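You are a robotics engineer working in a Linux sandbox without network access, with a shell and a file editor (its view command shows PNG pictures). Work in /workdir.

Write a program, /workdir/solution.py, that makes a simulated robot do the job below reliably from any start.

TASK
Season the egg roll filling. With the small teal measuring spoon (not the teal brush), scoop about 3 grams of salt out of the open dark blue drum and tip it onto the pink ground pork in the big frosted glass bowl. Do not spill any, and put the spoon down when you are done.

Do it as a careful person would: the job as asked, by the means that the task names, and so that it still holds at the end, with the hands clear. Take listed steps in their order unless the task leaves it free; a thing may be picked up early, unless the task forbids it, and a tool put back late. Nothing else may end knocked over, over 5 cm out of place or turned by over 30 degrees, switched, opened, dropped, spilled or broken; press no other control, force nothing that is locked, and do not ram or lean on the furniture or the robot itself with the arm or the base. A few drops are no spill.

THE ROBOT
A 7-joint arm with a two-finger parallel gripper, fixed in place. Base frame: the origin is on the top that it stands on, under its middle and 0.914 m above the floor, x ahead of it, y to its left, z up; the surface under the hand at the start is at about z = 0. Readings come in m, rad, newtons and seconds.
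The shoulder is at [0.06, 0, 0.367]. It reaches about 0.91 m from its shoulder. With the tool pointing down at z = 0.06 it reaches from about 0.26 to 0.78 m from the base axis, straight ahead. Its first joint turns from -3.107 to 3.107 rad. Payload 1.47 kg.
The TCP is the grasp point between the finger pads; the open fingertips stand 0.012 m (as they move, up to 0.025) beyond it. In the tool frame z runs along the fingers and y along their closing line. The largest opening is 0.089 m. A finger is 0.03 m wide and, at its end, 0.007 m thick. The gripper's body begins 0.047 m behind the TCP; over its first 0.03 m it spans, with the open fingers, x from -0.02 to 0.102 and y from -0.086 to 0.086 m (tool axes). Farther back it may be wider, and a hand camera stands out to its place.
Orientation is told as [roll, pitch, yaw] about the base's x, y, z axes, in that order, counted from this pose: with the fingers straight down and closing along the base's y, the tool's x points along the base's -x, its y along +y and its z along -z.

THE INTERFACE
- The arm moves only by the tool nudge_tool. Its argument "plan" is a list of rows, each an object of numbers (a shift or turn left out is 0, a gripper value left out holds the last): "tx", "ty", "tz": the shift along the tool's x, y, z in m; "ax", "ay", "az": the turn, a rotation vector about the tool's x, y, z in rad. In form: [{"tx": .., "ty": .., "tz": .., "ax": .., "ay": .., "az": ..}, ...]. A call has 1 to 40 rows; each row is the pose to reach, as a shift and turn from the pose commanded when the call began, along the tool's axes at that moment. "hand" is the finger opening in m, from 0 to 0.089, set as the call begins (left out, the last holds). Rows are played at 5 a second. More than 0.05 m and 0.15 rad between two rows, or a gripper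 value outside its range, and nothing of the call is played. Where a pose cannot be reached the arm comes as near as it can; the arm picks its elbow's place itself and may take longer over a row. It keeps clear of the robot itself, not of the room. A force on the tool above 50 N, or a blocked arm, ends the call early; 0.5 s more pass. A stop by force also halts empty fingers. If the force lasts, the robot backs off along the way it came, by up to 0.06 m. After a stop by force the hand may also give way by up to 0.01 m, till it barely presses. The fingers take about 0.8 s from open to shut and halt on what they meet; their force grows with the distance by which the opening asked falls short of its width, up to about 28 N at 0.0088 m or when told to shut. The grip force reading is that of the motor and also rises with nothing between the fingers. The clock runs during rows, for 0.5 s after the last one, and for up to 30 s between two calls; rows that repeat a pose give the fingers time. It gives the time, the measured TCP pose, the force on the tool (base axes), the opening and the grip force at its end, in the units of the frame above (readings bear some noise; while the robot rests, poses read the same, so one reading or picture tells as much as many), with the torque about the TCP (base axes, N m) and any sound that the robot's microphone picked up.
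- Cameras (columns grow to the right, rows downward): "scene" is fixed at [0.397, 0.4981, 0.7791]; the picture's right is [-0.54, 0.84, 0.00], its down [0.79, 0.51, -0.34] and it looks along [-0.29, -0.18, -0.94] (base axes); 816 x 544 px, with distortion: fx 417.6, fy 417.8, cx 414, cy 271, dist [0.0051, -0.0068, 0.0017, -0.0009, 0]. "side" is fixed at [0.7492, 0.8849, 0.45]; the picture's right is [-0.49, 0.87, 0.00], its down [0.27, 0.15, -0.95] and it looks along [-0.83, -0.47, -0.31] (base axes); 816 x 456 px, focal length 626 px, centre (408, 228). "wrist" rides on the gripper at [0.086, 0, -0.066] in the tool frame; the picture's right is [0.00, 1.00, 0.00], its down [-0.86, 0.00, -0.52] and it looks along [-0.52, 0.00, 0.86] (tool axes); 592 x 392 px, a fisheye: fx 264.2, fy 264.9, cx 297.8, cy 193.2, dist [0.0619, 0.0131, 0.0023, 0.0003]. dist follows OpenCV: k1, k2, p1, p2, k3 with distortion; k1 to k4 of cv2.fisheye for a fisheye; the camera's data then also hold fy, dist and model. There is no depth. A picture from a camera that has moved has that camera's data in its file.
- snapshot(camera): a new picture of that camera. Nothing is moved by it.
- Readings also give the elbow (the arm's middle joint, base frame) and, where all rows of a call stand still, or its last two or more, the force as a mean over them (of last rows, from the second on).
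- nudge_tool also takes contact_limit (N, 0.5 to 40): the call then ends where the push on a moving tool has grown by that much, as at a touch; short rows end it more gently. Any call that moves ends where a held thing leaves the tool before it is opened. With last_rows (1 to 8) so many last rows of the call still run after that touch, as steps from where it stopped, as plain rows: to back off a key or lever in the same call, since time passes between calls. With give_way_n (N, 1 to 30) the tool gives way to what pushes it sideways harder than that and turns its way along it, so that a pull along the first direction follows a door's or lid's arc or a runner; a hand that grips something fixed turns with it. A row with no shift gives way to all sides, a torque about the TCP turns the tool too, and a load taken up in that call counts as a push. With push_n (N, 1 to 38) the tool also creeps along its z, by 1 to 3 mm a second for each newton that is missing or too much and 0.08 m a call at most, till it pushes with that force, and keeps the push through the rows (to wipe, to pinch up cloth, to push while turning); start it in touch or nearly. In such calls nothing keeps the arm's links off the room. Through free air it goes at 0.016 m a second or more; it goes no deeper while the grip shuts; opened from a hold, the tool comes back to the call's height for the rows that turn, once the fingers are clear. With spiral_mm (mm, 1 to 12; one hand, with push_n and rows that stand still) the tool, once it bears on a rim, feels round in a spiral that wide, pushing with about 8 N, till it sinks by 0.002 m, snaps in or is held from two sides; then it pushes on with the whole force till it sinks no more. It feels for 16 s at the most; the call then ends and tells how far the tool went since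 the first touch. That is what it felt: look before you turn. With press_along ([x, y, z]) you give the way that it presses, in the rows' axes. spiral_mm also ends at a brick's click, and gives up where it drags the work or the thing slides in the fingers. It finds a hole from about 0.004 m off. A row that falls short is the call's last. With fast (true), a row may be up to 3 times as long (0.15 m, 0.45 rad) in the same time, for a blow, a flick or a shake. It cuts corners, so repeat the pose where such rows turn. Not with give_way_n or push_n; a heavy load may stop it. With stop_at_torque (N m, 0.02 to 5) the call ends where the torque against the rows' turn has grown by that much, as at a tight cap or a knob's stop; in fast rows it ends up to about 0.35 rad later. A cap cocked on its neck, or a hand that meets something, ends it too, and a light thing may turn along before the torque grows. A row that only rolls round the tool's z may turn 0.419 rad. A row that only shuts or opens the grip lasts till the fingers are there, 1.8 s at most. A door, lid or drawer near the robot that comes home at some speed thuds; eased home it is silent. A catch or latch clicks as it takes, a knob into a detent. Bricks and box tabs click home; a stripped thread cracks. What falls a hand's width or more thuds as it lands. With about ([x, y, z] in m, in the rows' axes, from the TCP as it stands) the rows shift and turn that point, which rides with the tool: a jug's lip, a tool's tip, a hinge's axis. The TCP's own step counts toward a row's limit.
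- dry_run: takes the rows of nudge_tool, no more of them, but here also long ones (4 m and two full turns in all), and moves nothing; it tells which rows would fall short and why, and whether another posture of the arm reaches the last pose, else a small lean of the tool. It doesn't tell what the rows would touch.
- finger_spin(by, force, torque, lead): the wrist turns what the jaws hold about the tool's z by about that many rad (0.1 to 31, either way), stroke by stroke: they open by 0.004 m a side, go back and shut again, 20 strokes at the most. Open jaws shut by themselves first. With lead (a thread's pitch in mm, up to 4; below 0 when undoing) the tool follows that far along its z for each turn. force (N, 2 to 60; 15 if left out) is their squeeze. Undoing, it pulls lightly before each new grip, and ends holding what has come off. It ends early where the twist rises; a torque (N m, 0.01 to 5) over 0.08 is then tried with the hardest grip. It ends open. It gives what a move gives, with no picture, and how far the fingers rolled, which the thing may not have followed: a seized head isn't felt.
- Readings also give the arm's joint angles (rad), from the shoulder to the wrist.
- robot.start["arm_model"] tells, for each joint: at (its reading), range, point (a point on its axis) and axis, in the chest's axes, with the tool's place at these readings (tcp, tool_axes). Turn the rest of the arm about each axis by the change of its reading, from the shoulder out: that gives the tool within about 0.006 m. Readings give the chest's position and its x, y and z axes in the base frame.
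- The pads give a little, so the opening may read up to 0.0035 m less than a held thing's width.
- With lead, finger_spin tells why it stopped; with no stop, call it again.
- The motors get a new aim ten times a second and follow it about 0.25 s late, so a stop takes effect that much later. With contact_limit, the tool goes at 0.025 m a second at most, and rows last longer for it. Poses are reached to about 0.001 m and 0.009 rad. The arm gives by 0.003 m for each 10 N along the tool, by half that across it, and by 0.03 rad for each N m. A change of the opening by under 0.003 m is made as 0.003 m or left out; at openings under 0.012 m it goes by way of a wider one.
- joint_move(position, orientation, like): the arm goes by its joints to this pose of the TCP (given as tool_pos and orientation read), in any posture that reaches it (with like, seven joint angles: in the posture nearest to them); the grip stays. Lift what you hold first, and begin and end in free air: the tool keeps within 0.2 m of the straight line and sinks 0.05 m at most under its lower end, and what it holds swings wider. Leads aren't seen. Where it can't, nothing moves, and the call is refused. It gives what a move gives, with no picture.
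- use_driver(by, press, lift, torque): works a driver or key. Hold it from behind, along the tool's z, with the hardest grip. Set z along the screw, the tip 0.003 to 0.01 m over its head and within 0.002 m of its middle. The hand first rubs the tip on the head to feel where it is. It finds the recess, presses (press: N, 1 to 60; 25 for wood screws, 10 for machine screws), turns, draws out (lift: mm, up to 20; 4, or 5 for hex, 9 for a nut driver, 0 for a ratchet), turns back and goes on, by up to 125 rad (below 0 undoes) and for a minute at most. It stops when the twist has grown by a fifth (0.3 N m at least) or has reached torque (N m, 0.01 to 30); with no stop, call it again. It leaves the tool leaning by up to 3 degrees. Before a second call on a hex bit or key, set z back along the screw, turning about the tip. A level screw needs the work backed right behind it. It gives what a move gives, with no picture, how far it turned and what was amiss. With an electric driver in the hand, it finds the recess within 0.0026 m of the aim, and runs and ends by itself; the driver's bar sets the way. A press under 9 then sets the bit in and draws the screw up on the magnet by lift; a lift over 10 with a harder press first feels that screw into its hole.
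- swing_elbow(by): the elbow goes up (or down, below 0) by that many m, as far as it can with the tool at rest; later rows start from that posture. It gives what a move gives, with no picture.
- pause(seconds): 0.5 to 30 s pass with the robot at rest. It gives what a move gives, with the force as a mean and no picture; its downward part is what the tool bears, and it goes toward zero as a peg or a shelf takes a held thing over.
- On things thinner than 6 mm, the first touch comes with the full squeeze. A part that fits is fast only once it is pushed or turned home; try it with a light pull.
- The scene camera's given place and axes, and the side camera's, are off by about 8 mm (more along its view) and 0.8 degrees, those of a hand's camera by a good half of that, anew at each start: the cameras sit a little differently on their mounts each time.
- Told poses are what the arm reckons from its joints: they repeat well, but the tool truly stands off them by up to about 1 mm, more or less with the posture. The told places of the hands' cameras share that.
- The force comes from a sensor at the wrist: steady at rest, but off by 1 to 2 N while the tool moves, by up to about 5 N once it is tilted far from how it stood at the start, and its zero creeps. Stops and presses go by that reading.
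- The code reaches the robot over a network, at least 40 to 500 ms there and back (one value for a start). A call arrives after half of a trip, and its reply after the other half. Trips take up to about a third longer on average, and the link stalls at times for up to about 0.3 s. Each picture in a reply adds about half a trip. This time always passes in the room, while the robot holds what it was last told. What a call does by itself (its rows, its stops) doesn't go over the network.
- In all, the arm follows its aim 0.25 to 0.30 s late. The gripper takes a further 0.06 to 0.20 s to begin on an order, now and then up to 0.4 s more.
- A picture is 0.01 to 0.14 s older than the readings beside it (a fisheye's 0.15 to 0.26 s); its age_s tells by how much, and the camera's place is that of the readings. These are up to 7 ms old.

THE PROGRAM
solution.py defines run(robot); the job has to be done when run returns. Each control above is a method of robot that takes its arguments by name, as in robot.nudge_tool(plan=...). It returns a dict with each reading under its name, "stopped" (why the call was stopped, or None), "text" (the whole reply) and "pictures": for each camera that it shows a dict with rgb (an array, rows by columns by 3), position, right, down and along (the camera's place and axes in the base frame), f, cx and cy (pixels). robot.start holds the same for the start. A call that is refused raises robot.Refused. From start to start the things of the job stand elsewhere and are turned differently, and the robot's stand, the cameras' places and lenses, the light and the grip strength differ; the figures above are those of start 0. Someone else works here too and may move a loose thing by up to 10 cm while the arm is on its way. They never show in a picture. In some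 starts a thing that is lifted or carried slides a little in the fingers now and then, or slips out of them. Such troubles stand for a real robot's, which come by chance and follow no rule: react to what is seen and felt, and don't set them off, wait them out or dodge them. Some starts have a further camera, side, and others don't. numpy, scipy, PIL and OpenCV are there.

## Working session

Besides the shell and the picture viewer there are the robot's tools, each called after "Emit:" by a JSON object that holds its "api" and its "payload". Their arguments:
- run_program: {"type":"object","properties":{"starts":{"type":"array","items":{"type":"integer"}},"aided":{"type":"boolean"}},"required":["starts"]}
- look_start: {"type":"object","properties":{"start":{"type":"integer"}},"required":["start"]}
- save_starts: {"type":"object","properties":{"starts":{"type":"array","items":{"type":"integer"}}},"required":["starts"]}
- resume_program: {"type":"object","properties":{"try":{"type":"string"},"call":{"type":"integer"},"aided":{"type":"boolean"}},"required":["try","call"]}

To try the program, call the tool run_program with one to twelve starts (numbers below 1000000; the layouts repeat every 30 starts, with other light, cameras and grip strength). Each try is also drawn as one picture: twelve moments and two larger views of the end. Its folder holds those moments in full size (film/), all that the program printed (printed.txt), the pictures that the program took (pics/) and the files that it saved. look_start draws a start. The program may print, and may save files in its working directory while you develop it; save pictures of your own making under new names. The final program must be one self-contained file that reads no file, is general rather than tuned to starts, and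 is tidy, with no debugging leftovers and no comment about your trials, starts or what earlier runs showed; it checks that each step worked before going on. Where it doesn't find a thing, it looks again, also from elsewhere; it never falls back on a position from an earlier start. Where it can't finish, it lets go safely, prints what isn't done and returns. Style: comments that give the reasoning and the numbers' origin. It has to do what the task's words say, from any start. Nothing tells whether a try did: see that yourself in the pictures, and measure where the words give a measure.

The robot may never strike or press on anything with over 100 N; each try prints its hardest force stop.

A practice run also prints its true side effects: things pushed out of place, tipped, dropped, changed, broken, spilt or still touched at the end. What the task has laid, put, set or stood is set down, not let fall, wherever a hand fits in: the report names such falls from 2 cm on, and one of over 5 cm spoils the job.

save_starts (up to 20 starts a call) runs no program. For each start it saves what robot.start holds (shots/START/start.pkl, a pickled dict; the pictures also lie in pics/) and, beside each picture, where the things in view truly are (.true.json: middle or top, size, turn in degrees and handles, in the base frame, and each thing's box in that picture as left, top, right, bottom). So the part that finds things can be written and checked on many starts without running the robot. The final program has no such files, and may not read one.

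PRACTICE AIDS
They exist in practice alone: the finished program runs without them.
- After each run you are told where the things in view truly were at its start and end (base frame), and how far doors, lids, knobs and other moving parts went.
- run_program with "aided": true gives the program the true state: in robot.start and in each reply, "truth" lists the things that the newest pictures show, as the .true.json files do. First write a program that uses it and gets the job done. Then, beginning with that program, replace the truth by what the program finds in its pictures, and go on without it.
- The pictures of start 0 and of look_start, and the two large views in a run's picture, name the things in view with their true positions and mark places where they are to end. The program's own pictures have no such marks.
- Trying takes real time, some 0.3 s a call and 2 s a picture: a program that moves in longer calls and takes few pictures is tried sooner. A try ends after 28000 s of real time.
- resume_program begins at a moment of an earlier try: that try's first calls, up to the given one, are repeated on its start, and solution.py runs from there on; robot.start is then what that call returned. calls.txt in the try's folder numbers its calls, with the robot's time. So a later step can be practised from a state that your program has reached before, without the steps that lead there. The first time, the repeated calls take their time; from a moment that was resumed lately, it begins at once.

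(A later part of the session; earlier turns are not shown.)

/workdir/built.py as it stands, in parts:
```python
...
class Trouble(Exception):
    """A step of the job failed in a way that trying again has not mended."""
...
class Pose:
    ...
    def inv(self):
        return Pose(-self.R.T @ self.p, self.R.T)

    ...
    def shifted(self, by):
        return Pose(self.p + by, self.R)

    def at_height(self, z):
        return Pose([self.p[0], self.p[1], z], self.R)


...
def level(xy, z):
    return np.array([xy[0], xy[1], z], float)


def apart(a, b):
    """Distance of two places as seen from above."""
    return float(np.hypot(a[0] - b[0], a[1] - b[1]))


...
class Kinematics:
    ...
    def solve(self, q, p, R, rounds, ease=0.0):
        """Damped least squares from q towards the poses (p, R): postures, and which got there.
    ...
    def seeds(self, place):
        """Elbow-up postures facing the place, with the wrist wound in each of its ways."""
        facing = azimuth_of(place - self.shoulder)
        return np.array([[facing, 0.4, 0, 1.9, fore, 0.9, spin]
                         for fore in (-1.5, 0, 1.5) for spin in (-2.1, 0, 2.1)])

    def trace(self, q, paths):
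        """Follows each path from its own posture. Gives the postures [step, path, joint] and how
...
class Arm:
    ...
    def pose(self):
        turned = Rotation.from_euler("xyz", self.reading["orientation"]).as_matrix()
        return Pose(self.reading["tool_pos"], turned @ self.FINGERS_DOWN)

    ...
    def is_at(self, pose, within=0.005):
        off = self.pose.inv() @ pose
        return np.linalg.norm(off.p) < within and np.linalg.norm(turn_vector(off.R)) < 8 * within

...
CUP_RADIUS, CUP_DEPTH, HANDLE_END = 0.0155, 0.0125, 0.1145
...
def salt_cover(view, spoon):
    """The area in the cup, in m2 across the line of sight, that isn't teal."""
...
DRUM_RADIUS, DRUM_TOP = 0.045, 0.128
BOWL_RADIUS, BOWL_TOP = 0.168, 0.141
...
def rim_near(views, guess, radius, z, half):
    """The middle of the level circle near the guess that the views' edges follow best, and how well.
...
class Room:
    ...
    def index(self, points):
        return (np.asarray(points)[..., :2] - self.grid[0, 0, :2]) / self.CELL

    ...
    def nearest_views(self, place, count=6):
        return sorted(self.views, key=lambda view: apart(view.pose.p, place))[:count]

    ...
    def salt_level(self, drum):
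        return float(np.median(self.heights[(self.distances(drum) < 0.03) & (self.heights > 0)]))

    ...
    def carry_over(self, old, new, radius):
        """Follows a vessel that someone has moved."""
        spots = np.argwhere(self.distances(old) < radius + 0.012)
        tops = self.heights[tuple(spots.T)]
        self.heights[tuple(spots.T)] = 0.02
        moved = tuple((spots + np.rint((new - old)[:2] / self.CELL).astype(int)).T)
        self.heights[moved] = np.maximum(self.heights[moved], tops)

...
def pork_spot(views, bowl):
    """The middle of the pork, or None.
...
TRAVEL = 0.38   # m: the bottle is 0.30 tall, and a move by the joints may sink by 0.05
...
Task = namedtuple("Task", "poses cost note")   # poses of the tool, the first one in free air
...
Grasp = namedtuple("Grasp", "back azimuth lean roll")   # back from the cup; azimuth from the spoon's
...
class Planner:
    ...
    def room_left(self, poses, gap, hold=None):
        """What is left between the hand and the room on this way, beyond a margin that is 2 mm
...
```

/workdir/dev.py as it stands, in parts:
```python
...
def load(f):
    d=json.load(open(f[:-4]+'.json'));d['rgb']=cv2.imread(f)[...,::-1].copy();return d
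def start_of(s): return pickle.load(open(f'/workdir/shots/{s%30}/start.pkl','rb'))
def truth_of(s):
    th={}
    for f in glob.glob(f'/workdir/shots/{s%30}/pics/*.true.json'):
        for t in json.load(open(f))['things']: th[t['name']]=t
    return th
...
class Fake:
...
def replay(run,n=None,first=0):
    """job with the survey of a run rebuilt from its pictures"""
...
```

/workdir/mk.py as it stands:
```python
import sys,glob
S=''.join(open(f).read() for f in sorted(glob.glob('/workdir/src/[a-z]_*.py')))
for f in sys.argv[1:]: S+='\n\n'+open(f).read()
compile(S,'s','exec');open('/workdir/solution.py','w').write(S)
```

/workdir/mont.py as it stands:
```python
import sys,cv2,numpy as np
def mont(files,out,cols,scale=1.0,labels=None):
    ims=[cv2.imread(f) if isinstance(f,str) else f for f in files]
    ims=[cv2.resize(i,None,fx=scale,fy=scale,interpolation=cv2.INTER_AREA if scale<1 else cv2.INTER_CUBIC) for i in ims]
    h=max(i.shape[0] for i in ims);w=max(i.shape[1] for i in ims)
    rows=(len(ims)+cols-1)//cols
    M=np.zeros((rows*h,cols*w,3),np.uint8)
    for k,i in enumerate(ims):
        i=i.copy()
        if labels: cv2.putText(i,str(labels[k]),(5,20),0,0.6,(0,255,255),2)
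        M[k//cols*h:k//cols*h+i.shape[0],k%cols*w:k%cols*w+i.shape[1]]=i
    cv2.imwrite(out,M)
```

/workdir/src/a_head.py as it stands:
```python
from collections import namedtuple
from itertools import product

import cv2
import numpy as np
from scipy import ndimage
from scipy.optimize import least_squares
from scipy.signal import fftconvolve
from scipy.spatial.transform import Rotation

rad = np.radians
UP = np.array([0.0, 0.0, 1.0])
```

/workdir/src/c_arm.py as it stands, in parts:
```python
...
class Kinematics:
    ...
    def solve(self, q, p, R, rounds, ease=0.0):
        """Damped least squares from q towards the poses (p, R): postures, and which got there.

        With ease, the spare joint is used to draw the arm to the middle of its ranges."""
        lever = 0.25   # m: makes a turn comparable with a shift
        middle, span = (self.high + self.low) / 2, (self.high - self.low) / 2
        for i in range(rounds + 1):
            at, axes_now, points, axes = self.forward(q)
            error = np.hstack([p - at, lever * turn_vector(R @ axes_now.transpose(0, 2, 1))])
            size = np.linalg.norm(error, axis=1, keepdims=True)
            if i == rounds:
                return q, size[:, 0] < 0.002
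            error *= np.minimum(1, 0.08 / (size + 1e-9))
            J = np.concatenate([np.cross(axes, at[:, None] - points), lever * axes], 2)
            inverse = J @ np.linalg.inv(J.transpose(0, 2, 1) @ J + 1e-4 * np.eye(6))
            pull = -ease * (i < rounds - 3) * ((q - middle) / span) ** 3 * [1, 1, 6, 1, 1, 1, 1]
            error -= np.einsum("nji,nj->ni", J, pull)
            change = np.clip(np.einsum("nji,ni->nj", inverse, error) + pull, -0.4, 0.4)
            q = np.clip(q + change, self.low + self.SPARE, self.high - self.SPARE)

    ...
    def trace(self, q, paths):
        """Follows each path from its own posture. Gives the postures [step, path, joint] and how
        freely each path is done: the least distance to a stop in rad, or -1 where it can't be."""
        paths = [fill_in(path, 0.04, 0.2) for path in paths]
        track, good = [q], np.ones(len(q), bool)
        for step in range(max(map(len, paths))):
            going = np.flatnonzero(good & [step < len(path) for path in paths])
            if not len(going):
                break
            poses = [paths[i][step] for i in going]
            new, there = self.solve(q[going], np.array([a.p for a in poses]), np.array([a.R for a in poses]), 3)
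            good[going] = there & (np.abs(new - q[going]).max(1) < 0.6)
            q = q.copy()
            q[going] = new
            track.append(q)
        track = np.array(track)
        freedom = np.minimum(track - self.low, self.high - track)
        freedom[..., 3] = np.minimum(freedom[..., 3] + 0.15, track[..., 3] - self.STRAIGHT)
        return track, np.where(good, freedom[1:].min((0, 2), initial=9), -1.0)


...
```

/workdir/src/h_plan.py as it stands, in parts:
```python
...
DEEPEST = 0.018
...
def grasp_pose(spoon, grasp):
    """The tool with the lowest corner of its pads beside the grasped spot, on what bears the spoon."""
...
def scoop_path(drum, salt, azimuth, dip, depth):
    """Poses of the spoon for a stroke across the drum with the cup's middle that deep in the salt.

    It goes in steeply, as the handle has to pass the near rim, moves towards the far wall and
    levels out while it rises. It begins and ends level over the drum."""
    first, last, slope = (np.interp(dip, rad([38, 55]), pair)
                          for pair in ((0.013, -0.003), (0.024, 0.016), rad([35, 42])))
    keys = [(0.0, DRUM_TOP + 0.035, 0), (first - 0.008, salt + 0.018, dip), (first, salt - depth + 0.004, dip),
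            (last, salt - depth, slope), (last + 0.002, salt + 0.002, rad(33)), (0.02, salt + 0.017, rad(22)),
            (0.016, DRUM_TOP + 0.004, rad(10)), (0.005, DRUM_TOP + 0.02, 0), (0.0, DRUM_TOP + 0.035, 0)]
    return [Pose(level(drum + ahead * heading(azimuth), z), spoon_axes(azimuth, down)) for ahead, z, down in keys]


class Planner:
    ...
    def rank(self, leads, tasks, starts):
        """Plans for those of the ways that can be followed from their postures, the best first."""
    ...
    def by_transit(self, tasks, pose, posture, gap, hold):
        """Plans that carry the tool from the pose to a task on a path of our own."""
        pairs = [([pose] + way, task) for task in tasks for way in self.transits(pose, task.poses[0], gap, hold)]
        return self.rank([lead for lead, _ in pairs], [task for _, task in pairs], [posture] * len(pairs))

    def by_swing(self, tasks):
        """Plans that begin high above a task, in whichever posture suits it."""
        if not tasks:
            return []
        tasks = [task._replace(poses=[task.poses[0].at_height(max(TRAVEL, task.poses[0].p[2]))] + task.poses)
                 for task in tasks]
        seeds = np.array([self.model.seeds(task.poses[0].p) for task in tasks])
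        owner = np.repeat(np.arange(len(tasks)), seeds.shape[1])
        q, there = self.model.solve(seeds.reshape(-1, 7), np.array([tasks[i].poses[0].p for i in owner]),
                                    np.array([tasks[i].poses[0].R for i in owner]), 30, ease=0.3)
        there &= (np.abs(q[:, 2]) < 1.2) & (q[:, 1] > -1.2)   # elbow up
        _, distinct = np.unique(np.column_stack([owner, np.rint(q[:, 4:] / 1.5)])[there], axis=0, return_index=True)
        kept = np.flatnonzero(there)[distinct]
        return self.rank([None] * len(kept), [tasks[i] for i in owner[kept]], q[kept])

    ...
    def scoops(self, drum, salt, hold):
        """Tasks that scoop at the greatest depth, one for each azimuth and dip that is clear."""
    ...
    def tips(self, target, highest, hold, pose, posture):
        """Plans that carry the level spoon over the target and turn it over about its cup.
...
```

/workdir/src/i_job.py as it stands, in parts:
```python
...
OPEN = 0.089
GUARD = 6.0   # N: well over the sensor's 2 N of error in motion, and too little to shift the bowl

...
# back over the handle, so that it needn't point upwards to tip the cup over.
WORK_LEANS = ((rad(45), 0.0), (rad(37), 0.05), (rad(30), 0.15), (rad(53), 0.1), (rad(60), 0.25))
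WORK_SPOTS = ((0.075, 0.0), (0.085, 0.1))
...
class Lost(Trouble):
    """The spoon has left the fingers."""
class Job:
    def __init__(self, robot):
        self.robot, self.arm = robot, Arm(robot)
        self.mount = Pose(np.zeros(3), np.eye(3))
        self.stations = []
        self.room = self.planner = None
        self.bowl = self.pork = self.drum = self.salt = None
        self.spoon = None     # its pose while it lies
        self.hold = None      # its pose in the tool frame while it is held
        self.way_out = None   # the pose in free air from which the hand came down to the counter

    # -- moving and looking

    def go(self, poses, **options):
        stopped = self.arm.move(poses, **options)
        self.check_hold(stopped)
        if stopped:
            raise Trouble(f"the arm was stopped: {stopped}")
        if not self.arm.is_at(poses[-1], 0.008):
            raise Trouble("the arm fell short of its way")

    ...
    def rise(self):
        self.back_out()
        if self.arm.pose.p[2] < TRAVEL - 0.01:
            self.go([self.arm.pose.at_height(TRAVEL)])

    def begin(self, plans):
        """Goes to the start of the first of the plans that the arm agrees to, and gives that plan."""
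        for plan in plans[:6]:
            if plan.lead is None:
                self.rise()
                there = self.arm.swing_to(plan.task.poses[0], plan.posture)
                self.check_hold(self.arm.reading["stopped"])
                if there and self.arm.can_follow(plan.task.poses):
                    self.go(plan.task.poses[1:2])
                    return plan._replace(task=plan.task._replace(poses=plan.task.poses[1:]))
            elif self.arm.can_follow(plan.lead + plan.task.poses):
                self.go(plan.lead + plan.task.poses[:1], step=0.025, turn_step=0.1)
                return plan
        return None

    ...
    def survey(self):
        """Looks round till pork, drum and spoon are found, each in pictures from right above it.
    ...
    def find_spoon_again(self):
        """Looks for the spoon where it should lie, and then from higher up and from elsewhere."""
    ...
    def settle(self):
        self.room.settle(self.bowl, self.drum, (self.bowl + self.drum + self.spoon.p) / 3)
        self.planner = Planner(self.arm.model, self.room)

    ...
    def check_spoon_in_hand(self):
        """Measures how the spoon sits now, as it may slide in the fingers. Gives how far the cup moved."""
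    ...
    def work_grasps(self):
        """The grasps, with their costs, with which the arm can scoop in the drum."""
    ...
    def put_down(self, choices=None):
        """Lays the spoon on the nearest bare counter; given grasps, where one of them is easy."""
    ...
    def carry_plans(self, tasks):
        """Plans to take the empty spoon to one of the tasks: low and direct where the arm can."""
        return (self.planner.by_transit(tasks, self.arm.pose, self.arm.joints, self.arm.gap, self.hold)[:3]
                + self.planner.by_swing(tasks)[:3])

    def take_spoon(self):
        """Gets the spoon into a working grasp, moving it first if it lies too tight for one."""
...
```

View /workdir/v/a.png

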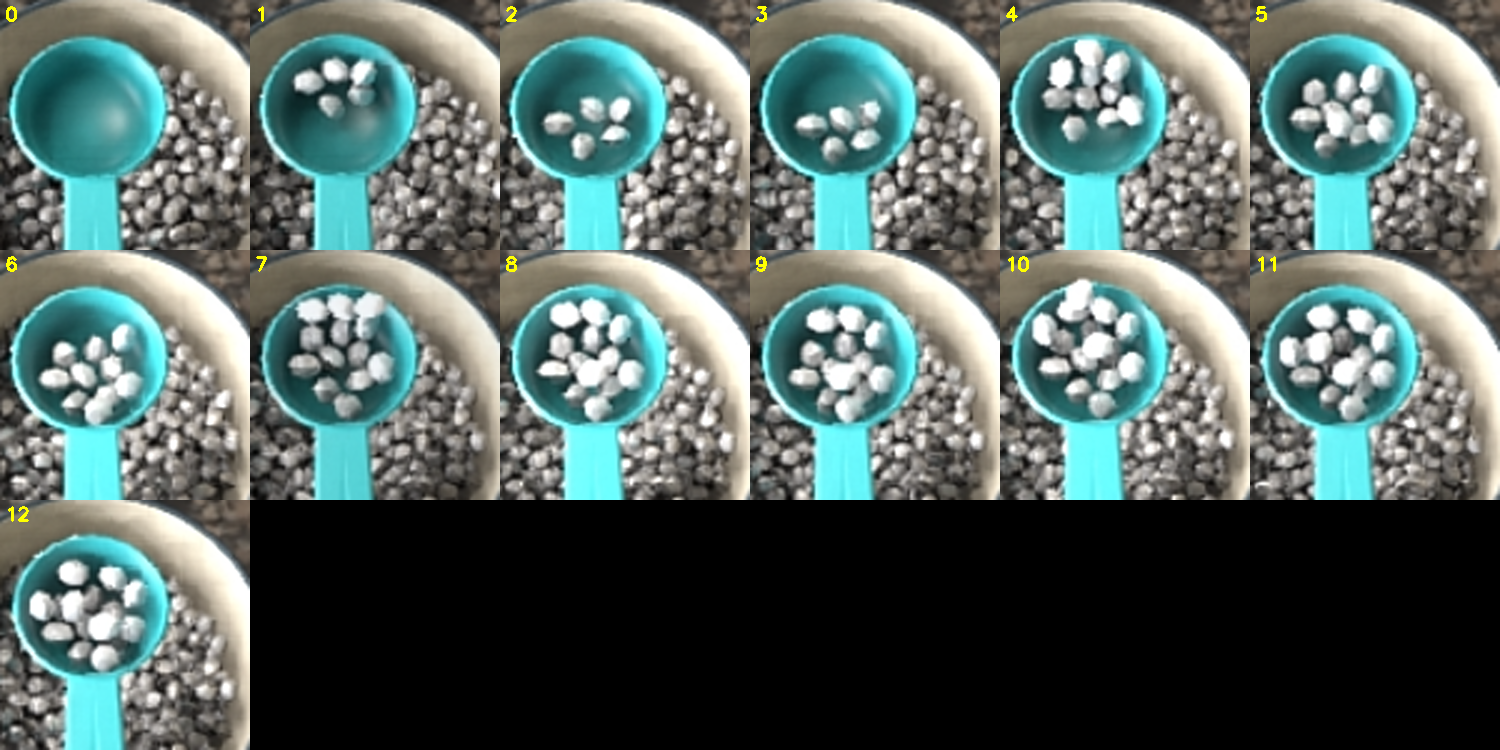

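```bash
cd /workdir
cat > t.py <<'EOF'
from dev import *
for s in range(30):
    th=truth_of(s);g=lambda n:np.array(th[n].get('middle',th[n].get('top'))) if n in th else np.full(3,np.nan)
    d,b,sp,tr=g('salt drum'),g('frosted glass bowl'),g('teal measuring spoon'),g('steel tray')
    print(s,d[:2].round(2),b[:2].round(2),sp[:2].round(2),'| r',np.round([apart(x,[0,0]) for x in (d,b,sp)],2),'d-b %.3f d-tray %.3f b-tray %.3f'%(apart(d,b),apart(d,tr),apart(b,tr)))
EOF
python t.py
```

```text
Traceback (most recent call last):
  File "/workdir/t.py", line 5, in <module>
    print(s,d[:2].round(2),b[:2].round(2),sp[:2].round(2),'| r',np.round([apart(x,[0,0]) for x in (d,b,sp)],2),'d-b %.3f d-tray %.3f b-tray %.3f'%(apart(d,b),apart(d,tr),apart(b,tr)))
            ~^^^^
IndexError: too many indices for array: array is 0-dimensional, but 1 were indexed
```

```bash
cd /workdir && cat > t.py <<'EOF'
from dev import *
print(truth_of(0)['salt drum'])
for s in range(30):
    th=truth_of(s)
    def g(n):
        if n not in th: return np.full(3,np.nan)
        return np.array([v for k,v in th[n].items() if k.startswith(('mid','cent','pos'))][0])
    d,b,sp,tr=g('salt drum'),g('frosted glass bowl'),g('teal measuring spoon'),g('steel tray')
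    print(s,d[:2].round(2),b[:2].round(2),sp[:2].round(2),'| r',np.round([apart(x,[0,0]) for x in (d,b,sp)],2),'d-b %.3f d-tray %.3f b-tray %.3f'%(apart(d,b),apart(d,tr),apart(b,tr)))
EOF
python t.py
```

```text
{'name': 'salt drum', 'centre': [0.26, 0.46, 0.064], 'size': [0.092, 0.092, 0.128], 'yaw': 0.0, 'tilt': 0, 'foot_top_z': [0.0, 0.128], 'box': [408, 300, 469, 369]}
0 [0.26 0.46] [0.02 0.68] [0.03 0.46] | r [0.53 0.68 0.46] d-b 0.323 d-tray 0.202 b-tray 0.511
1 [0.26 0.46] [0.02 0.68] [-0.    0.44] | r [0.53 0.68 0.44] d-b 0.323 d-tray 0.202 b-tray 0.511
2 [0.26 0.46] [0.02 0.68] [0.02 0.43] | r [0.53 0.68 0.43] d-b 0.323 d-tray nan b-tray nan
3 [0.44 0.21] [0.42 0.54] [0.26 0.4 ] | r [0.49 0.68 0.48] d-b 0.323 d-tray nan b-tray nan
4 [0.47 0.18] [0.46 0.5 ] [0.32 0.28] | r [0.51 0.68 0.43] d-b 0.322 d-tray nan b-tray nan
5 [0.26 0.46] [0.02 0.68] [0.  0.5] | r [0.53 0.68 0.5 ] d-b 0.323 d-tray 0.202 b-tray 0.511
6 [0.47 0.18] [0.46 0.5 ] [0.39 0.33] | r [0.51 0.68 0.51] d-b 0.322 d-tray nan b-tray nan
7 [0.26 0.46] [0.02 0.68] [0.09 0.46] | r [0.53 0.68 0.47] d-b 0.323 d-tray nan b-tray nan
8 [0.26 0.46] [0.02 0.68] [0.07 0.46] | r [0.53 0.68 0.47] d-b 0.323 d-tray nan b-tray nan
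9 [0.26 0.46] [0.02 0.68] [0.07 0.42] | r [0.53 0.68 0.43] d-b 0.323 d-tray nan b-tray nan
10 [0.26 0.46] [0.02 0.68] [0.05 0.47] | r [0.53 0.68 0.48] d-b 0.323 d-tray nan b-tray nan
11 [0.47 0.18] [0.46 0.5 ] [0.28 0.28] | r [0.51 0.68 0.4 ] d-b 0.322 d-tray nan b-tray nan
12 [0.47 0.18] [0.46 0.5 ] [0.38 0.33] | r [0.51 0.68 0.51] d-b 0.322 d-tray nan b-tray nan
13 [0.47 0.18] [0.46 0.5 ] [0.29 0.39] | r [0.51 0.68 0.49] d-b 0.322 d-tray 0.203 b-tray 0.511
14 [ 0.86 -0.21] [0.85 0.11] [ 0.69 -0.14] | r [0.89 0.85 0.7 ] d-b 0.323 d-tray nan b-tray nan
15 [0.26 0.46] [0.02 0.68] [0.13 0.52] | r [0.53 0.68 0.53] d-b 0.323 d-tray 0.202 b-tray 0.511
16 [0.26 0.46] [0.02 0.68] [0.03 0.46] | r [0.53 0.68 0.46] d-b 0.323 d-tray nan b-tray nan
17 [0.47 0.18] [0.46 0.5 ] [0.34 0.31] | r [0.51 0.68 0.45] d-b 0.322 d-tray nan b-tray nan
18 [0.47 0.18] [0.46 0.5 ] [0.3  0.34] | r [0.51 0.68 0.45] d-b 0.322 d-tray 0.203 b-tray 0.511
19 [0.26 0.46] [0.02 0.68] [0.06 0.42] | r [0.53 0.68 0.43] d-b 0.323 d-tray 0.202 b-tray 0.511
20 [0.47 0.18] [0.46 0.5 ] [0.35 0.35] | r [0.51 0.68 0.5 ] d-b 0.322 d-tray nan b-tray nan
21 [0.51 0.14] [0.49 0.46] [0.31 0.33] | r [0.53 0.68 0.45] d-b 0.322 d-tray 0.203 b-tray 0.511
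22 [0.26 0.46] [0.02 0.68] [0.03 0.45] | r [0.53 0.68 0.45] d-b 0.323 d-tray nan b-tray nan
23 [ 0.46 -0.31] [ 0.68 -0.07] [0.23 0.07] | r [0.55 0.68 0.24] d-b 0.323 d-tray 0.202 b-tray 0.511
24 [0.47 0.18] [0.46 0.5 ] [0.26 0.31] | r [0.51 0.68 0.4 ] d-b 0.322 d-tray nan b-tray nan
25 [0.47 0.18] [0.46 0.5 ] [0.39 0.25] | r [0.51 0.68 0.47] d-b 0.322 d-tray nan b-tray nan
26 [0.47 0.18] [0.46 0.5 ] [0.32 0.35] | r [0.51 0.68 0.47] d-b 0.322 d-tray 0.203 b-tray 0.511
27 [0.26 0.46] [0.02 0.68] [0.06 0.5 ] | r [0.53 0.68 0.5 ] d-b 0.323 d-tray 0.202 b-tray 0.511
28 [0.47 0.18] [0.46 0.5 ] [0.3  0.36] | r [0.51 0.68 0.47] d-b 0.322 d-tray nan b-tray nan
29 [0.51 0.14] [0.49 0.46] [0.08 0.26] | r [0.53 0.68 0.27] d-b 0.322 d-tray 0.203 b-tray 0.511
```

```bash
cd /workdir && python - <<'EOF'
import re
p='src/h_plan.py';s=open(p).read()
s=s.replace('''    It goes in steeply, as the handle has to pass the near rim, moves towards the far wall and
    levels out while it rises. It begins and ends level over the drum."""''','''    It goes in steeply, as the handle has to pass the near rim, moves towards the far wall and
    levels out while it rises. That heaps the grains at the lip, so it then tilts back, which
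    rolls them to the middle. It begins and ends level over the drum."""''')
s=s.replace('''            (0.016, DRUM_TOP + 0.004, rad(10)), (0.005, DRUM_TOP + 0.02, 0), (0.0, DRUM_TOP + 0.035, 0)]''',
'''            (0.016, DRUM_TOP + 0.004, rad(10)), (0.005, DRUM_TOP + 0.02, 0), (0.0, DRUM_TOP + 0.04, rad(-20)),
            (0.0, DRUM_TOP + 0.045, rad(-20)), (0.0, DRUM_TOP + 0.035, 0)]''')
open(p,'w').write(s)
p='src/i_job.py';s=open(p).read()
s=s.replace('''        self.way_out = None   # the pose in free air from which the hand came down to the counter
''','''        self.way_out = None   # the pose in free air from which the hand came down to the counter
        self.view = None      # the latest picture of the spoon
        self.load = 0.0       # grams in the cup
        self.given = 0.0      # grams on the pork
''')
s=s.replace('''            self.hold = None
            raise Lost(''','''            self.spoon, self.hold = (self.arm.pose @ self.hold).at_height(CUP_DEPTH), None
            raise Lost(''')
s+='''
    # -- the salt

    def weigh(self):
        """Grams of salt in the level cup, from the area that the grains cover in a new picture."""
        self.check_spoon_in_hand()
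        self.load = salt_cover(self.view, self.arm.pose @ self.hold) * GRAMS_PER_M2
        return self.load

    def follow(self, place, radius, top):
        """From over a vessel: how far it stands from the place where it was, as someone may have moved it."""
        for _ in range(3):
            self.check_spoon_in_hand()
            seen, fit = rim_near([self.view], place, radius, top, 0.11)
            if fit > 0.3:
                return seen - place
            self.go([self.arm.pose.shifted(0.07 * UP)], step=CARRY)
        raise Trouble("the drum or the bowl is no longer where it was")

    def tips_on_pork(self, pose, posture):
        return self.planner.tips(level(self.pork, BOWL_TOP + 0.03), 0.3, self.hold, pose, posture)

    def tips_in_drum(self, pose, posture):
        return self.planner.tips(level(self.drum, DRUM_TOP + 0.027), 0.2, self.hold, pose, posture)

    def go_to_drum(self):
        """Brings the spoon over the drum, in a posture from which the arm can also tip it out
        on the pork and back into the drum. Gives the azimuth and dip of the strokes."""
        for _ in range(3):
            plans = self.carry_plans(self.planner.scoops(self.drum, self.salt, self.hold))
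            ends = ((plan, plan.task.poses[-1], plan.end) for plan in plans[:24])
            plan = self.begin(plan for plan, *end in ends if self.tips_on_pork(*end) and self.tips_in_drum(*end))
            if plan is None:
                break
            planned = self.hold
            shift = self.follow(self.drum, DRUM_RADIUS, DRUM_TOP)
            self.room.carry_over(self.drum, self.drum + shift, DRUM_RADIUS)
            self.drum = self.drum + shift
            if np.linalg.norm(shift) < 0.008 and np.linalg.norm(self.hold.p - planned.p) < 0.012:
                return plan.task.note
            self.settle()
        raise Trouble("found no way to scoop")

    def turn_over(self, plan):
        """From the start of a tipping plan: empties the cup, and comes back level."""
        poses = plan.task.poses
        for shake in (0.0, 0.006, 0.012):
            self.go(poses[1:], step=0.012, turn_step=0.08)
            self.go([poses[-1].shifted(z * shake * UP) for z in (1, 0, 1, 0, 1, 0)])
            self.go(poses[-2::-1], step=0.02)
            if self.weigh() < 0.15:   # half a grain
                return
        raise Trouble("salt sticks in the spoon")

    def return_salt(self):
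        plan = self.begin(self.tips_in_drum(self.arm.pose, self.arm.joints))
        if plan is None:
            raise Trouble("found no way to tip the salt back")
        self.turn_over(plan)

    def measure_out(self):
        """Strokes through the salt, each time a little deeper, till the cup holds the amount.

        What is in the cup stays there in a stroke, and 1 mm more depth adds about 1 g."""
        azimuth, dip = self.go_to_drum()
        depth, slack = 0.002, 0.35
        for _ in range(40):
            self.load = max(self.load, WANTED)   # till it is weighed
            self.go([spoon @ self.hold.inv() for spoon in scoop_path(self.drum, self.salt, azimuth, dip, depth)],
                    step=0.005, turn_step=0.08, contact_limit=2 * GUARD)
            missing = WANTED - self.weigh()
            print(f"stroke {depth:.4f} {self.load:.2f}")
            if abs(missing + 0.08) < slack:
                return
            if missing > 0:
                depth = min(depth + max(0.0006 * (missing - 0.4), 0.0002), DEEPEST)
            else:
                self.return_salt()
                azimuth, dip = self.go_to_drum()
                depth, slack = depth + 0.001 * (missing - 1.5), min(slack + 0.08, 0.6)
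        raise Trouble("could not measure out the salt")

    def sprinkle(self):
        """Carries the level spoon over the pork and empties it there."""
        for _ in range(4):
            plan = self.begin(self.tips_on_pork(self.arm.pose, self.arm.joints))
            if plan is None:
                break
            planned = self.hold
            shift = self.follow(self.bowl, BOWL_RADIUS, BOWL_TOP)
            print("bowl", shift, rim_near([self.view], self.bowl, BOWL_RADIUS, BOWL_TOP, 0.11)[1], plan.task.poses[0].p,
                  salt_cover(self.view, self.arm.pose @ self.hold) * GRAMS_PER_M2)
            if np.linalg.norm(shift) > 0.012:
                self.room.carry_over(self.bowl, self.bowl + shift, BOWL_RADIUS)
                self.bowl, self.pork = self.bowl + shift, self.pork + shift
                self.settle()
            elif self.arm.is_at(plan.task.poses[0]) and np.linalg.norm(self.hold.p - planned.p) < 0.006:
                self.given = self.load
                return self.turn_over(plan)
        raise Trouble("found no way to tip the salt on the pork")

    # -- the whole

    def season(self):
        self.survey()
        for _ in range(5):
            try:
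                if not self.given:
                    self.take_spoon()
                    self.check_spoon_in_hand()
                    self.measure_out()
                    self.sprinkle()
                    self.put_down()
                self.find_spoon_again()
                return self.rise()
            except Lost as lost:
                print(lost)
                self.find_spoon_again()
        raise Trouble("the spoon keeps slipping")


def run(robot):
    job = Job(robot)
    try:
        job.season()
        print(f"About {job.given:.1f} g of salt are on the pork, and the spoon is put down.")
    except Trouble as trouble:
        print(trouble)
'''
s=s.replace('''GUARD = 6.0 ''','''CARRY = 0.025   # m in 0.2 s: gentle enough to keep the grains in the cup
WANTED = 3.0   # g
GRAMS_PER_M2 = 0.28 / 24e-6   # a grain weighs 0.28 g on the kitchen scale and covers 24 mm2
GUARD = 6.0 ''')
s=s.replace("for plan in plans[:6]:","for plan in islice(plans, 6):").replace("step=0.025, turn_step=0.1)","step=CARRY, turn_step=0.1)")
s=s.replace('''        return (self.planner.by_transit(tasks, self.arm.pose, self.arm.joints, self.arm.gap, self.hold)[:3]
                + self.planner.by_swing(tasks)[:3])''','''        plans = self.planner.by_transit(tasks, self.arm.pose, self.arm.joints, self.arm.gap, self.hold)
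        return sorted(plans + self.planner.by_swing(tasks), key=lambda plan: 0.25 * (plan.lead is None) - plan.merit)''')
open(p,'w').write(s)
p='src/a_head.py';s=open(p).read()
s=s.replace("import product","import islice, product");open(p,'w').write(s)
EOF
cat > t.py <<'EOF'
from dev import *
import sys
for run in ('runs/013_start44','runs/014_start45','runs/014_start38','runs/011_start23','runs/011_start5'):
    s=int(run.split('start')[-1])
    if '011' in run:
        R,S,D,B=pickle.load(open(f'v/R{s}.pkl','rb'));job=Job(Fake(start_of(s)));job.room,job.spoon,job.drum,job.bowl=R,S,D,B
        job.pork=pork_spot(R.nearest_views(B),B);job.salt=R.salt_level(D);job.settle()
    else: job=replay(run)
    t=time.time();ch=job.work_grasps();print(run,round(time.time()-t,1),[(round(np.degrees(g.lean)),g.back,round(float(c),2)) for g,c in ch])
    for g,c in sorted(ch,key=lambda x:x[1])[:3]:
        job.hold=grasp_pose(job.spoon,g).inv()@job.spoon
        pl=job.planner.by_swing(job.planner.scoops(job.drum,job.salt,job.hold));out=[]
        t=time.time()
        for p in pl[:3]:
            a=job.tips_on_pork(p.task.poses[-1],p.end);b=job.tips_in_drum(p.task.poses[-1],p.end)
            f=lambda a:(len(a),round(float(a[0].merit),2),round(float(a[0].task.cost/4),2)) if a else 0
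            out.append((round(float(p.merit),2),np.degrees(p.task.note).round().tolist(),f(a),f(b)))
        print('  ',round(np.degrees(g.lean)),g.back,len(pl),out,round(time.time()-t))
EOF
python t.py
```

```text
Traceback (most recent call last):
  File "/workdir/t.py", line 9, in <module>
    t=time.time();ch=job.work_grasps();print(run,round(time.time()-t,1),[(round(np.degrees(g.lean)),g.back,round(float(c),2)) for g,c in ch])
                     ~~~~~~~~~~~~~~~^^
  File "/workdir/built.py", line 1160, in work_grasps
    raise Trouble("the drum is out of reach")
built.Trouble: the drum is out of reach
```

```bash
cd /workdir && cat > t2.py <<'EOF'
from dev import *
job=replay('runs/013_start44');P=job.planner
print(job.drum,job.bowl,job.pork,job.salt)
for lean in (45,53,60):
  for back in (.075,.085):
    hold=grasp_pose(job.spoon,Grasp(back,0,rad(lean),0)).inv()@job.spoon
    out=[]
    for az in range(-60,61,15):
        poses=[s@hold.inv() for s in scoop_path(job.drum,job.salt,rad(az),rad(38),DEEPEST)]
        a=P.room_left(poses,None);b=P.room_left(poses[:8],None)
        pl=P.by_swing([Task(poses,0,None)]);pl2=P.by_swing([Task(poses[:8],0,None)])
        out.append((az,round(a*1e3),round(b*1e3),round(float(pl[0].merit),2) if pl else None,round(float(pl2[0].merit),2) if pl2 else None))
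    print(lean,back,out)
EOF
python t2.py
```

```text
[ 0.8603 -0.211   0.    ] [0.8433 0.111  0.    ] [0.8464 0.0429 0.115 ] 0.09722153842449188
45 0.075 [(-60, 5, 42, None, None), (-45, 28, 42, None, None), (-30, 42, 42, None, None), (-15, 42, 42, None, None), (0, 42, 42, None, None), (15, 42, 42, None, None), (30, 42, 42, None, None), (45, 42, 42, None, None), (60, 42, 42, None, None)]
45 0.085 [(-60, 3, 47, None, None), (-45, 25, 49, None, None), (-30, 49, 49, None, None), (-15, 49, 49, None, None), (0, 49, 49, None, None), (15, 49, 49, None, None), (30, 49, 49, None, None), (45, 49, 49, None, None), (60, 49, 49, None, None)]
53 0.075 [(-60, -6, 36, None, None), (-45, 22, 43, None, None), (-30, 43, 43, None, None), (-15, 42, 42, None, None), (0, 42, 42, None, None), (15, 43, 43, None, None), (30, 43, 43, None, None), (45, 43, 43, None, None), (60, 43, 43, None, None)]
53 0.085 [(-60, -6, 36, None, None), (-45, 18, 46, None, None), (-30, 46, 50, None, None), (-15, 50, 50, None, None), (0, 50, 50, None, None), (15, 50, 50, None, None), (30, 50, 50, None, None), (45, 50, 50, None, None), (60, 51, 51, None, None)]
60 0.075 [(-60, -6, 21, None, None), (-45, 12, 36, None, None), (-30, 43, 43, None, None), (-15, 43, 43, None, None), (0, 43, 43, None, None), (15, 43, 43, None, None), (30, 43, 43, None, None), (45, 43, 43, None, None), (60, 43, 43, None, None)]
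60 0.085 [(-60, -6, 22, None, None), (-45, 9, 35, None, None), (-30, 42, 51, None, 0.25), (-15, 51, 51, None, None), (0, 51, 51, None, None), (15, 51, 51, None, None), (30, 51, 51, None, None), (45, 51, 51, None, None), (60, 52, 52, None, None)]
```

```bash
cd /workdir && cat > t2.py <<'EOF'
from dev import *
job=replay('runs/013_start44');P=job.planner;M=job.arm.model
print(M.low,M.high)
for lean,back,az in ((60,.085,-30),(60,.085,-15),(53,.085,-15)):
    hold=grasp_pose(job.spoon,Grasp(back,0,rad(lean),0)).inv()@job.spoon
    poses=[s@hold.inv() for s in scoop_path(job.drum,job.salt,rad(az),rad(38),DEEPEST)]
    poses=[poses[0].at_height(TRAVEL)]+poses
    S=M.seeds(poses[0].p);q,ok=M.solve(S,poses[0].p,poses[0].R,30,ease=.3)
    print(lean,back,az,ok);print(q[ok].round(2))
    for q0 in q[ok][:2]:
        q1=q0[None]
        for i,(a,b) in enumerate(zip(poses,poses[1:])):
            tr,fr=M.trace(q1,[[a,b]]);q1=tr[-1];print('   ',i,q1[0].round(2),fr.round(2))
            if fr[0]<0:break
EOF
python t2.py
```

```text
[-3.0543 -2.0246 -3.0543 -0.0524 -3.0543 -1.6581 -3.0543] [3.0543 2.0595 3.0543 3.1591 3.0543 3.1067 3.0543]
60 0.085 -30 [False  True  True  True  True  True  True  True False]
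[[-0.12  0.44 -0.15  1.67 -0.97  0.2   1.19]
 [-0.24  0.44 -0.01  1.66 -1.07  0.24  1.25]
 [ 0.54  0.63 -0.84  1.74  0.44  0.08  0.13]
 [ 0.2   0.48 -0.52  1.72 -0.56  0.1   0.91]
 [-0.04  0.45 -0.24  1.68 -0.9   0.17  1.15]
 [-0.38  0.86  0.74  1.    1.78 -0.84 -2.  ]
 [ 0.41  0.55 -0.72  1.76 -0.04  0.06  0.51]]
    0 [ 0.13  0.88 -0.54  1.43 -2.04 -0.03  2.56] [0.49]
    1 [ 0.27  1.32 -1.25  0.98 -1.81 -0.69  2.95] [-1.]
    0 [-0.04  0.81 -0.29  1.49 -1.98  0.1   2.34] [0.71]
    1 [-0.15  0.78 -0.16  1.57 -1.08  0.09  1.37] [-1.]
60 0.085 -15 [False  True  True  True  True  True  True  True False]
[[-0.49  0.44  0.2   1.78 -0.52 -0.01  0.45]
 [-0.65  0.47  0.37  1.73 -0.86  0.04  0.71]
 [-0.03  0.44 -0.19  1.76  0.69  0.01 -0.57]
 [-0.28  0.42  0.03  1.81  0.05 -0.03 -0.04]
 [-0.54  0.45  0.24  1.76 -0.64  0.    0.54]
 [ 0.09  0.46 -0.31  1.73  0.89  0.05 -0.72]
 [-0.07  0.44 -0.14  1.77  0.61 -0.   -0.5 ]]
    0 [-0.09  0.85 -0.31  1.77 -0.42 -0.45  0.57] [1.2]
    1 [-0.49  1.12  0.51  0.86 -0.52  0.97  0.21] [0.46]
    2 [-0.46  1.22  0.49  0.76 -0.52  0.96  0.19] [0.36]
    3 [-0.47  1.21  0.49  0.83 -0.54  0.86  0.21] [0.43]
    4 [-0.5   1.15  0.49  0.92 -0.55  0.81  0.24] [0.52]
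    5 [-0.59  0.96  0.43  1.35 -0.71  0.38  0.44] [0.95]
    6 [-0.42  0.88  0.08  1.54 -0.89 -0.05  0.79] [1.06]
    7 [ 0.07  0.97 -0.59  1.68 -0.66 -0.53  0.99] [-1.]
    0 [ 0.09  0.94 -0.63  1.7  -0.71 -0.53  1.04] [1.12]
    1 [-0.5   0.82  0.16  1.57 -1.18 -0.02  1.03] [-1.]
53 0.085 -15 [False  True  True  True  True  True  True  True False]
[[-0.53  0.45  0.29  1.69 -0.33  0.2   0.25]
 [-0.72  0.5   0.51  1.67 -0.61  0.25  0.44]
 [ 0.    0.45 -0.28  1.69  0.43  0.21 -0.31]
 [-0.27  0.43  0.02  1.7   0.04  0.18 -0.03]
 [-0.55  0.46  0.31  1.69 -0.36  0.2   0.27]
 [ 0.18  0.49 -0.48  1.66  0.67  0.26 -0.47]
 [-0.01  0.45 -0.27  1.69  0.42  0.21 -0.3 ]]
    0 [-0.27  0.79 -0.06  1.73 -0.42 -0.22  0.43] [1.27]
    1 [-0.39  1.17  0.34  0.68 -0.33  1.15  0.12] [-1.]
    0 [-0.26  0.8  -0.15  1.66 -0.85 -0.22  0.86] [1.26]
    1 [-0.46  1.22  0.58  0.65 -0.57  1.19  0.18] [-1.]
```

```bash
cd /workdir && python - <<'EOF'
p='src/h_plan.py';s=open(p).read()
old=s[s.index("        there &= (np.abs(q[:, 2]) < 1.2)"):s.index("        return self.rank([None]")]
new='''        kept = np.flatnonzero(there & (np.abs(q[:, 2]) < 1.2) & (q[:, 1] > -1.2))   # elbow up
        kept = kept[np.argsort(np.abs(q[kept, 2]))]   # of like postures, keep the most upright
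        kept = kept[np.unique(np.column_stack([owner, np.rint(q[:, 4:] / 1.5)])[kept], axis=0, return_index=True)[1]]
'''
s=s.replace(old,new);open(p,'w').write(s)
p='src/c_arm.py';s=open(p).read()
s=s.replace("np.array([a.R for a in poses]), 3)","np.array([a.R for a in poses]), 8)")
s=s.replace("            if i == rounds:\n","            if i == rounds or (not ease and size.max() < 0.001):\n")
s=s.replace("max(1) < 0.6)","max(1) < 0.9)")
open(p,'w').write(s)
EOF
python t.py
```

```text
runs/013_start44 1.9 [(60, 0.075, 0.03), (60, 0.085, 0.0)]
   60 0.085 7 [(-0.0, [345.0, 38.0], (8, 0.37, 0.01), (7, 0.38, 0.01)), (-0.06, [330.0, 38.0], (6, 0.36, 0.01), (5, 0.37, 0.01)), (-0.07, [345.0, 38.0], (7, 0.34, 0.01), (4, 0.36, 0.01))] 6
   60 0.075 6 [(-0.13, [345.0, 38.0], (8, 0.37, 0.01), (7, 0.38, 0.01)), (-0.21, [330.0, 38.0], (9, 0.36, 0.01), (6, 0.37, 0.01)), (-0.21, [345.0, 38.0], (7, 0.34, 0.01), (4, 0.36, 0.01))] 6
runs/014_start45 2.2 [(45, 0.075, 0.0), (45, 0.085, 0.1), (37, 0.075, 0.05), (37, 0.085, 0.15), (30, 0.075, 0.15), (30, 0.085, 0.25), (53, 0.075, 0.1), (53, 0.085, 0.2), (60, 0.075, 0.24), (60, 0.085, 0.34)]
   45 0.075 44 [(0.39, [165.0, 55.0], (6, 0.31, 0.02), (7, 0.34, 0.01)), (0.39, [150.0, 55.0], (7, 0.35, 0.01), (6, 0.35, 0.01)), (0.38, [180.0, 55.0], (8, 0.34, 0.01), (7, 0.34, 0.01))] 7
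   37 0.075 54 [(0.38, [330.0, 55.0], (15, 0.07, 0.08), (11, 0.36, 0.01)), (0.38, [165.0, 55.0], (15, 0.07, 0.08), (10, 0.35, 0.01)), (0.38, [345.0, 55.0], (14, 0.08, 0.08), (9, 0.36, 0.01))] 9
   53 0.075 43 [(0.39, [165.0, 55.0], (6, 0.34, 0.01), (7, 0.34, 0.01)), (0.39, [150.0, 55.0], (6, 0.34, 0.01), (6, 0.35, 0.01)), (0.39, [150.0, 55.0], (6, 0.34, 0.01), (6, 0.35, 0.01))] 6
runs/014_start38 2.4 [(45, 0.075, 0.0), (45, 0.085, 0.1), (37, 0.075, 0.05), (37, 0.085, 0.15), (30, 0.075, 0.15), (30, 0.085, 0.25), (53, 0.075, 0.1), (53, 0.085, 0.2), (60, 0.075, 0.24), (60, 0.085, 0.34)]
   45 0.075 45 [(0.39, [165.0, 55.0], (6, 0.31, 0.02), (6, 0.34, 0.01)), (0.39, [150.0, 55.0], (6, 0.34, 0.01), (8, 0.35, 0.01)), (0.38, [180.0, 55.0], (10, 0.34, 0.01), (7, 0.34, 0.01))] 8
   37 0.075 52 [(0.38, [330.0, 55.0], (15, 0.03, 0.09), (14, 0.36, 0.01)), (0.38, [165.0, 55.0], (15, 0.03, 0.08), (14, 0.35, 0.01)), (0.38, [345.0, 55.0], (14, 0.04, 0.09), (11, 0.36, 0.01))] 10
   53 0.075 43 [(0.39, [165.0, 55.0], (6, 0.34, 0.01), (5, 0.34, 0.01)), (0.39, [150.0, 55.0], (7, 0.34, 0.01), (6, 0.35, 0.01)), (0.37, [135.0, 55.0], (6, 0.35, 0.01), (6, 0.35, 0.01))] 7
runs/011_start23 2.5 [(45, 0.075, 0.0), (45, 0.085, 0.1), (37, 0.075, 0.05), (37, 0.085, 0.15), (30, 0.075, 0.15), (30, 0.085, 0.25), (53, 0.075, 0.1), (53, 0.085, 0.2), (60, 0.075, 0.25), (60, 0.085, 0.35)]
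   45 0.075 48 [(0.39, [60.0, 55.0], (7, 0.34, 0.01), (6, 0.34, 0.01)), (0.39, [45.0, 55.0], (10, 0.35, 0.01), (8, 0.35, 0.01)), (0.38, [75.0, 55.0], (9, 0.34, 0.01), (5, 0.34, 0.01))] 8
   37 0.075 44 [(0.39, [60.0, 55.0], (17, 0.07, 0.08), (10, 0.35, 0.01)), (0.38, [225.0, 55.0], (20, 0.07, 0.08), (9, 0.36, 0.01)), (0.38, [45.0, 55.0], (18, 0.07, 0.08), (8, 0.35, 0.01))] 9
   53 0.075 43 [(0.39, [60.0, 55.0], (6, 0.33, 0.01), (7, 0.34, 0.01)), (0.39, [45.0, 55.0], (9, 0.34, 0.01), (5, 0.35, 0.01)), (0.39, [45.0, 55.0], (9, 0.34, 0.01), (5, 0.35, 0.01))] 7
runs/011_start5 2.2 [(45, 0.075, 0.0), (45, 0.085, 0.1), (37, 0.075, 0.05), (37, 0.085, 0.15), (30, 0.075, 0.16), (30, 0.085, 0.25), (53, 0.075, 0.1), (53, 0.085, 0.2), (60, 0.075, 0.24), (60, 0.085, 0.34)]
   45 0.075 44 [(0.39, [165.0, 55.0], (6, 0.31, 0.02), (5, 0.34, 0.01)), (0.39, [150.0, 55.0], (7, 0.35, 0.01), (8, 0.35, 0.01)), (0.38, [180.0, 55.0], (9, 0.34, 0.01), (6, 0.34, 0.01))] 9
   37 0.075 53 [(0.38, [165.0, 55.0], (16, 0.07, 0.08), (8, 0.35, 0.01)), (0.38, [330.0, 55.0], (15, 0.07, 0.08), (7, 0.36, 0.01)), (0.38, [150.0, 55.0], (16, 0.03, 0.09), (11, 0.36, 0.01))] 9
   53 0.075 33 [(0.39, [165.0, 55.0], (5, 0.34, 0.01), (7, 0.34, 0.01)), (0.39, [150.0, 55.0], (6, 0.34, 0.01), (6, 0.35, 0.01)), (0.38, [135.0, 55.0], (6, 0.35, 0.01), (5, 0.35, 0.01))] 8
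```

```bash
cd /workdir && python - <<'EOF'
p='src/i_job.py';s=open(p).read()
s=s.replace("WORK_LEANS = ((rad(45), 0.0), (rad(37), 0.05), (rad(30), 0.15), (rad(53), 0.1), (rad(60), 0.25))","WORK_LEANS = ((rad(45), 0.0), (rad(53), 0.05), (rad(60), 0.15), (rad(37), 0.2), (rad(30), 0.3))")
open(p,'w').write(s)
EOF
cat > tr.py <<'EOF'
def trace(cls,name):
    f=getattr(cls,name)
    def g(self,*a,**k):
        try: r=f(self,*a,**k)
        except Trouble as e:
            print(f"{self.arm.reading['t']:.0f} {name} !{e}",end='; ');raise
        x=r
        if isinstance(r,Plan): x=(round(float(r.merit),2),'swing' if r.lead is None else 'tr',np.round(r.task.note,2).tolist() if isinstance(r.task.note,tuple) else r.task.note and r.task.note.p.round(3).tolist())
        elif isinstance(r,(float,np.ndarray)): x=np.round(r,4).tolist()
        if name=='check_spoon_in_hand':
            if r<0.002: return r
        print(f"{self.arm.reading['t']:.0f} {name} {'' if x is None else x}",end='; ')
        return r
    setattr(cls,name,g)
for n in ('survey','begin','pick','slide','put_down','touch_down','check_spoon_in_hand','follow','turn_over','find_spoon_again'): trace(Job,n)
EOF
python mk.py tr.py
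```

```text
(no output)
```

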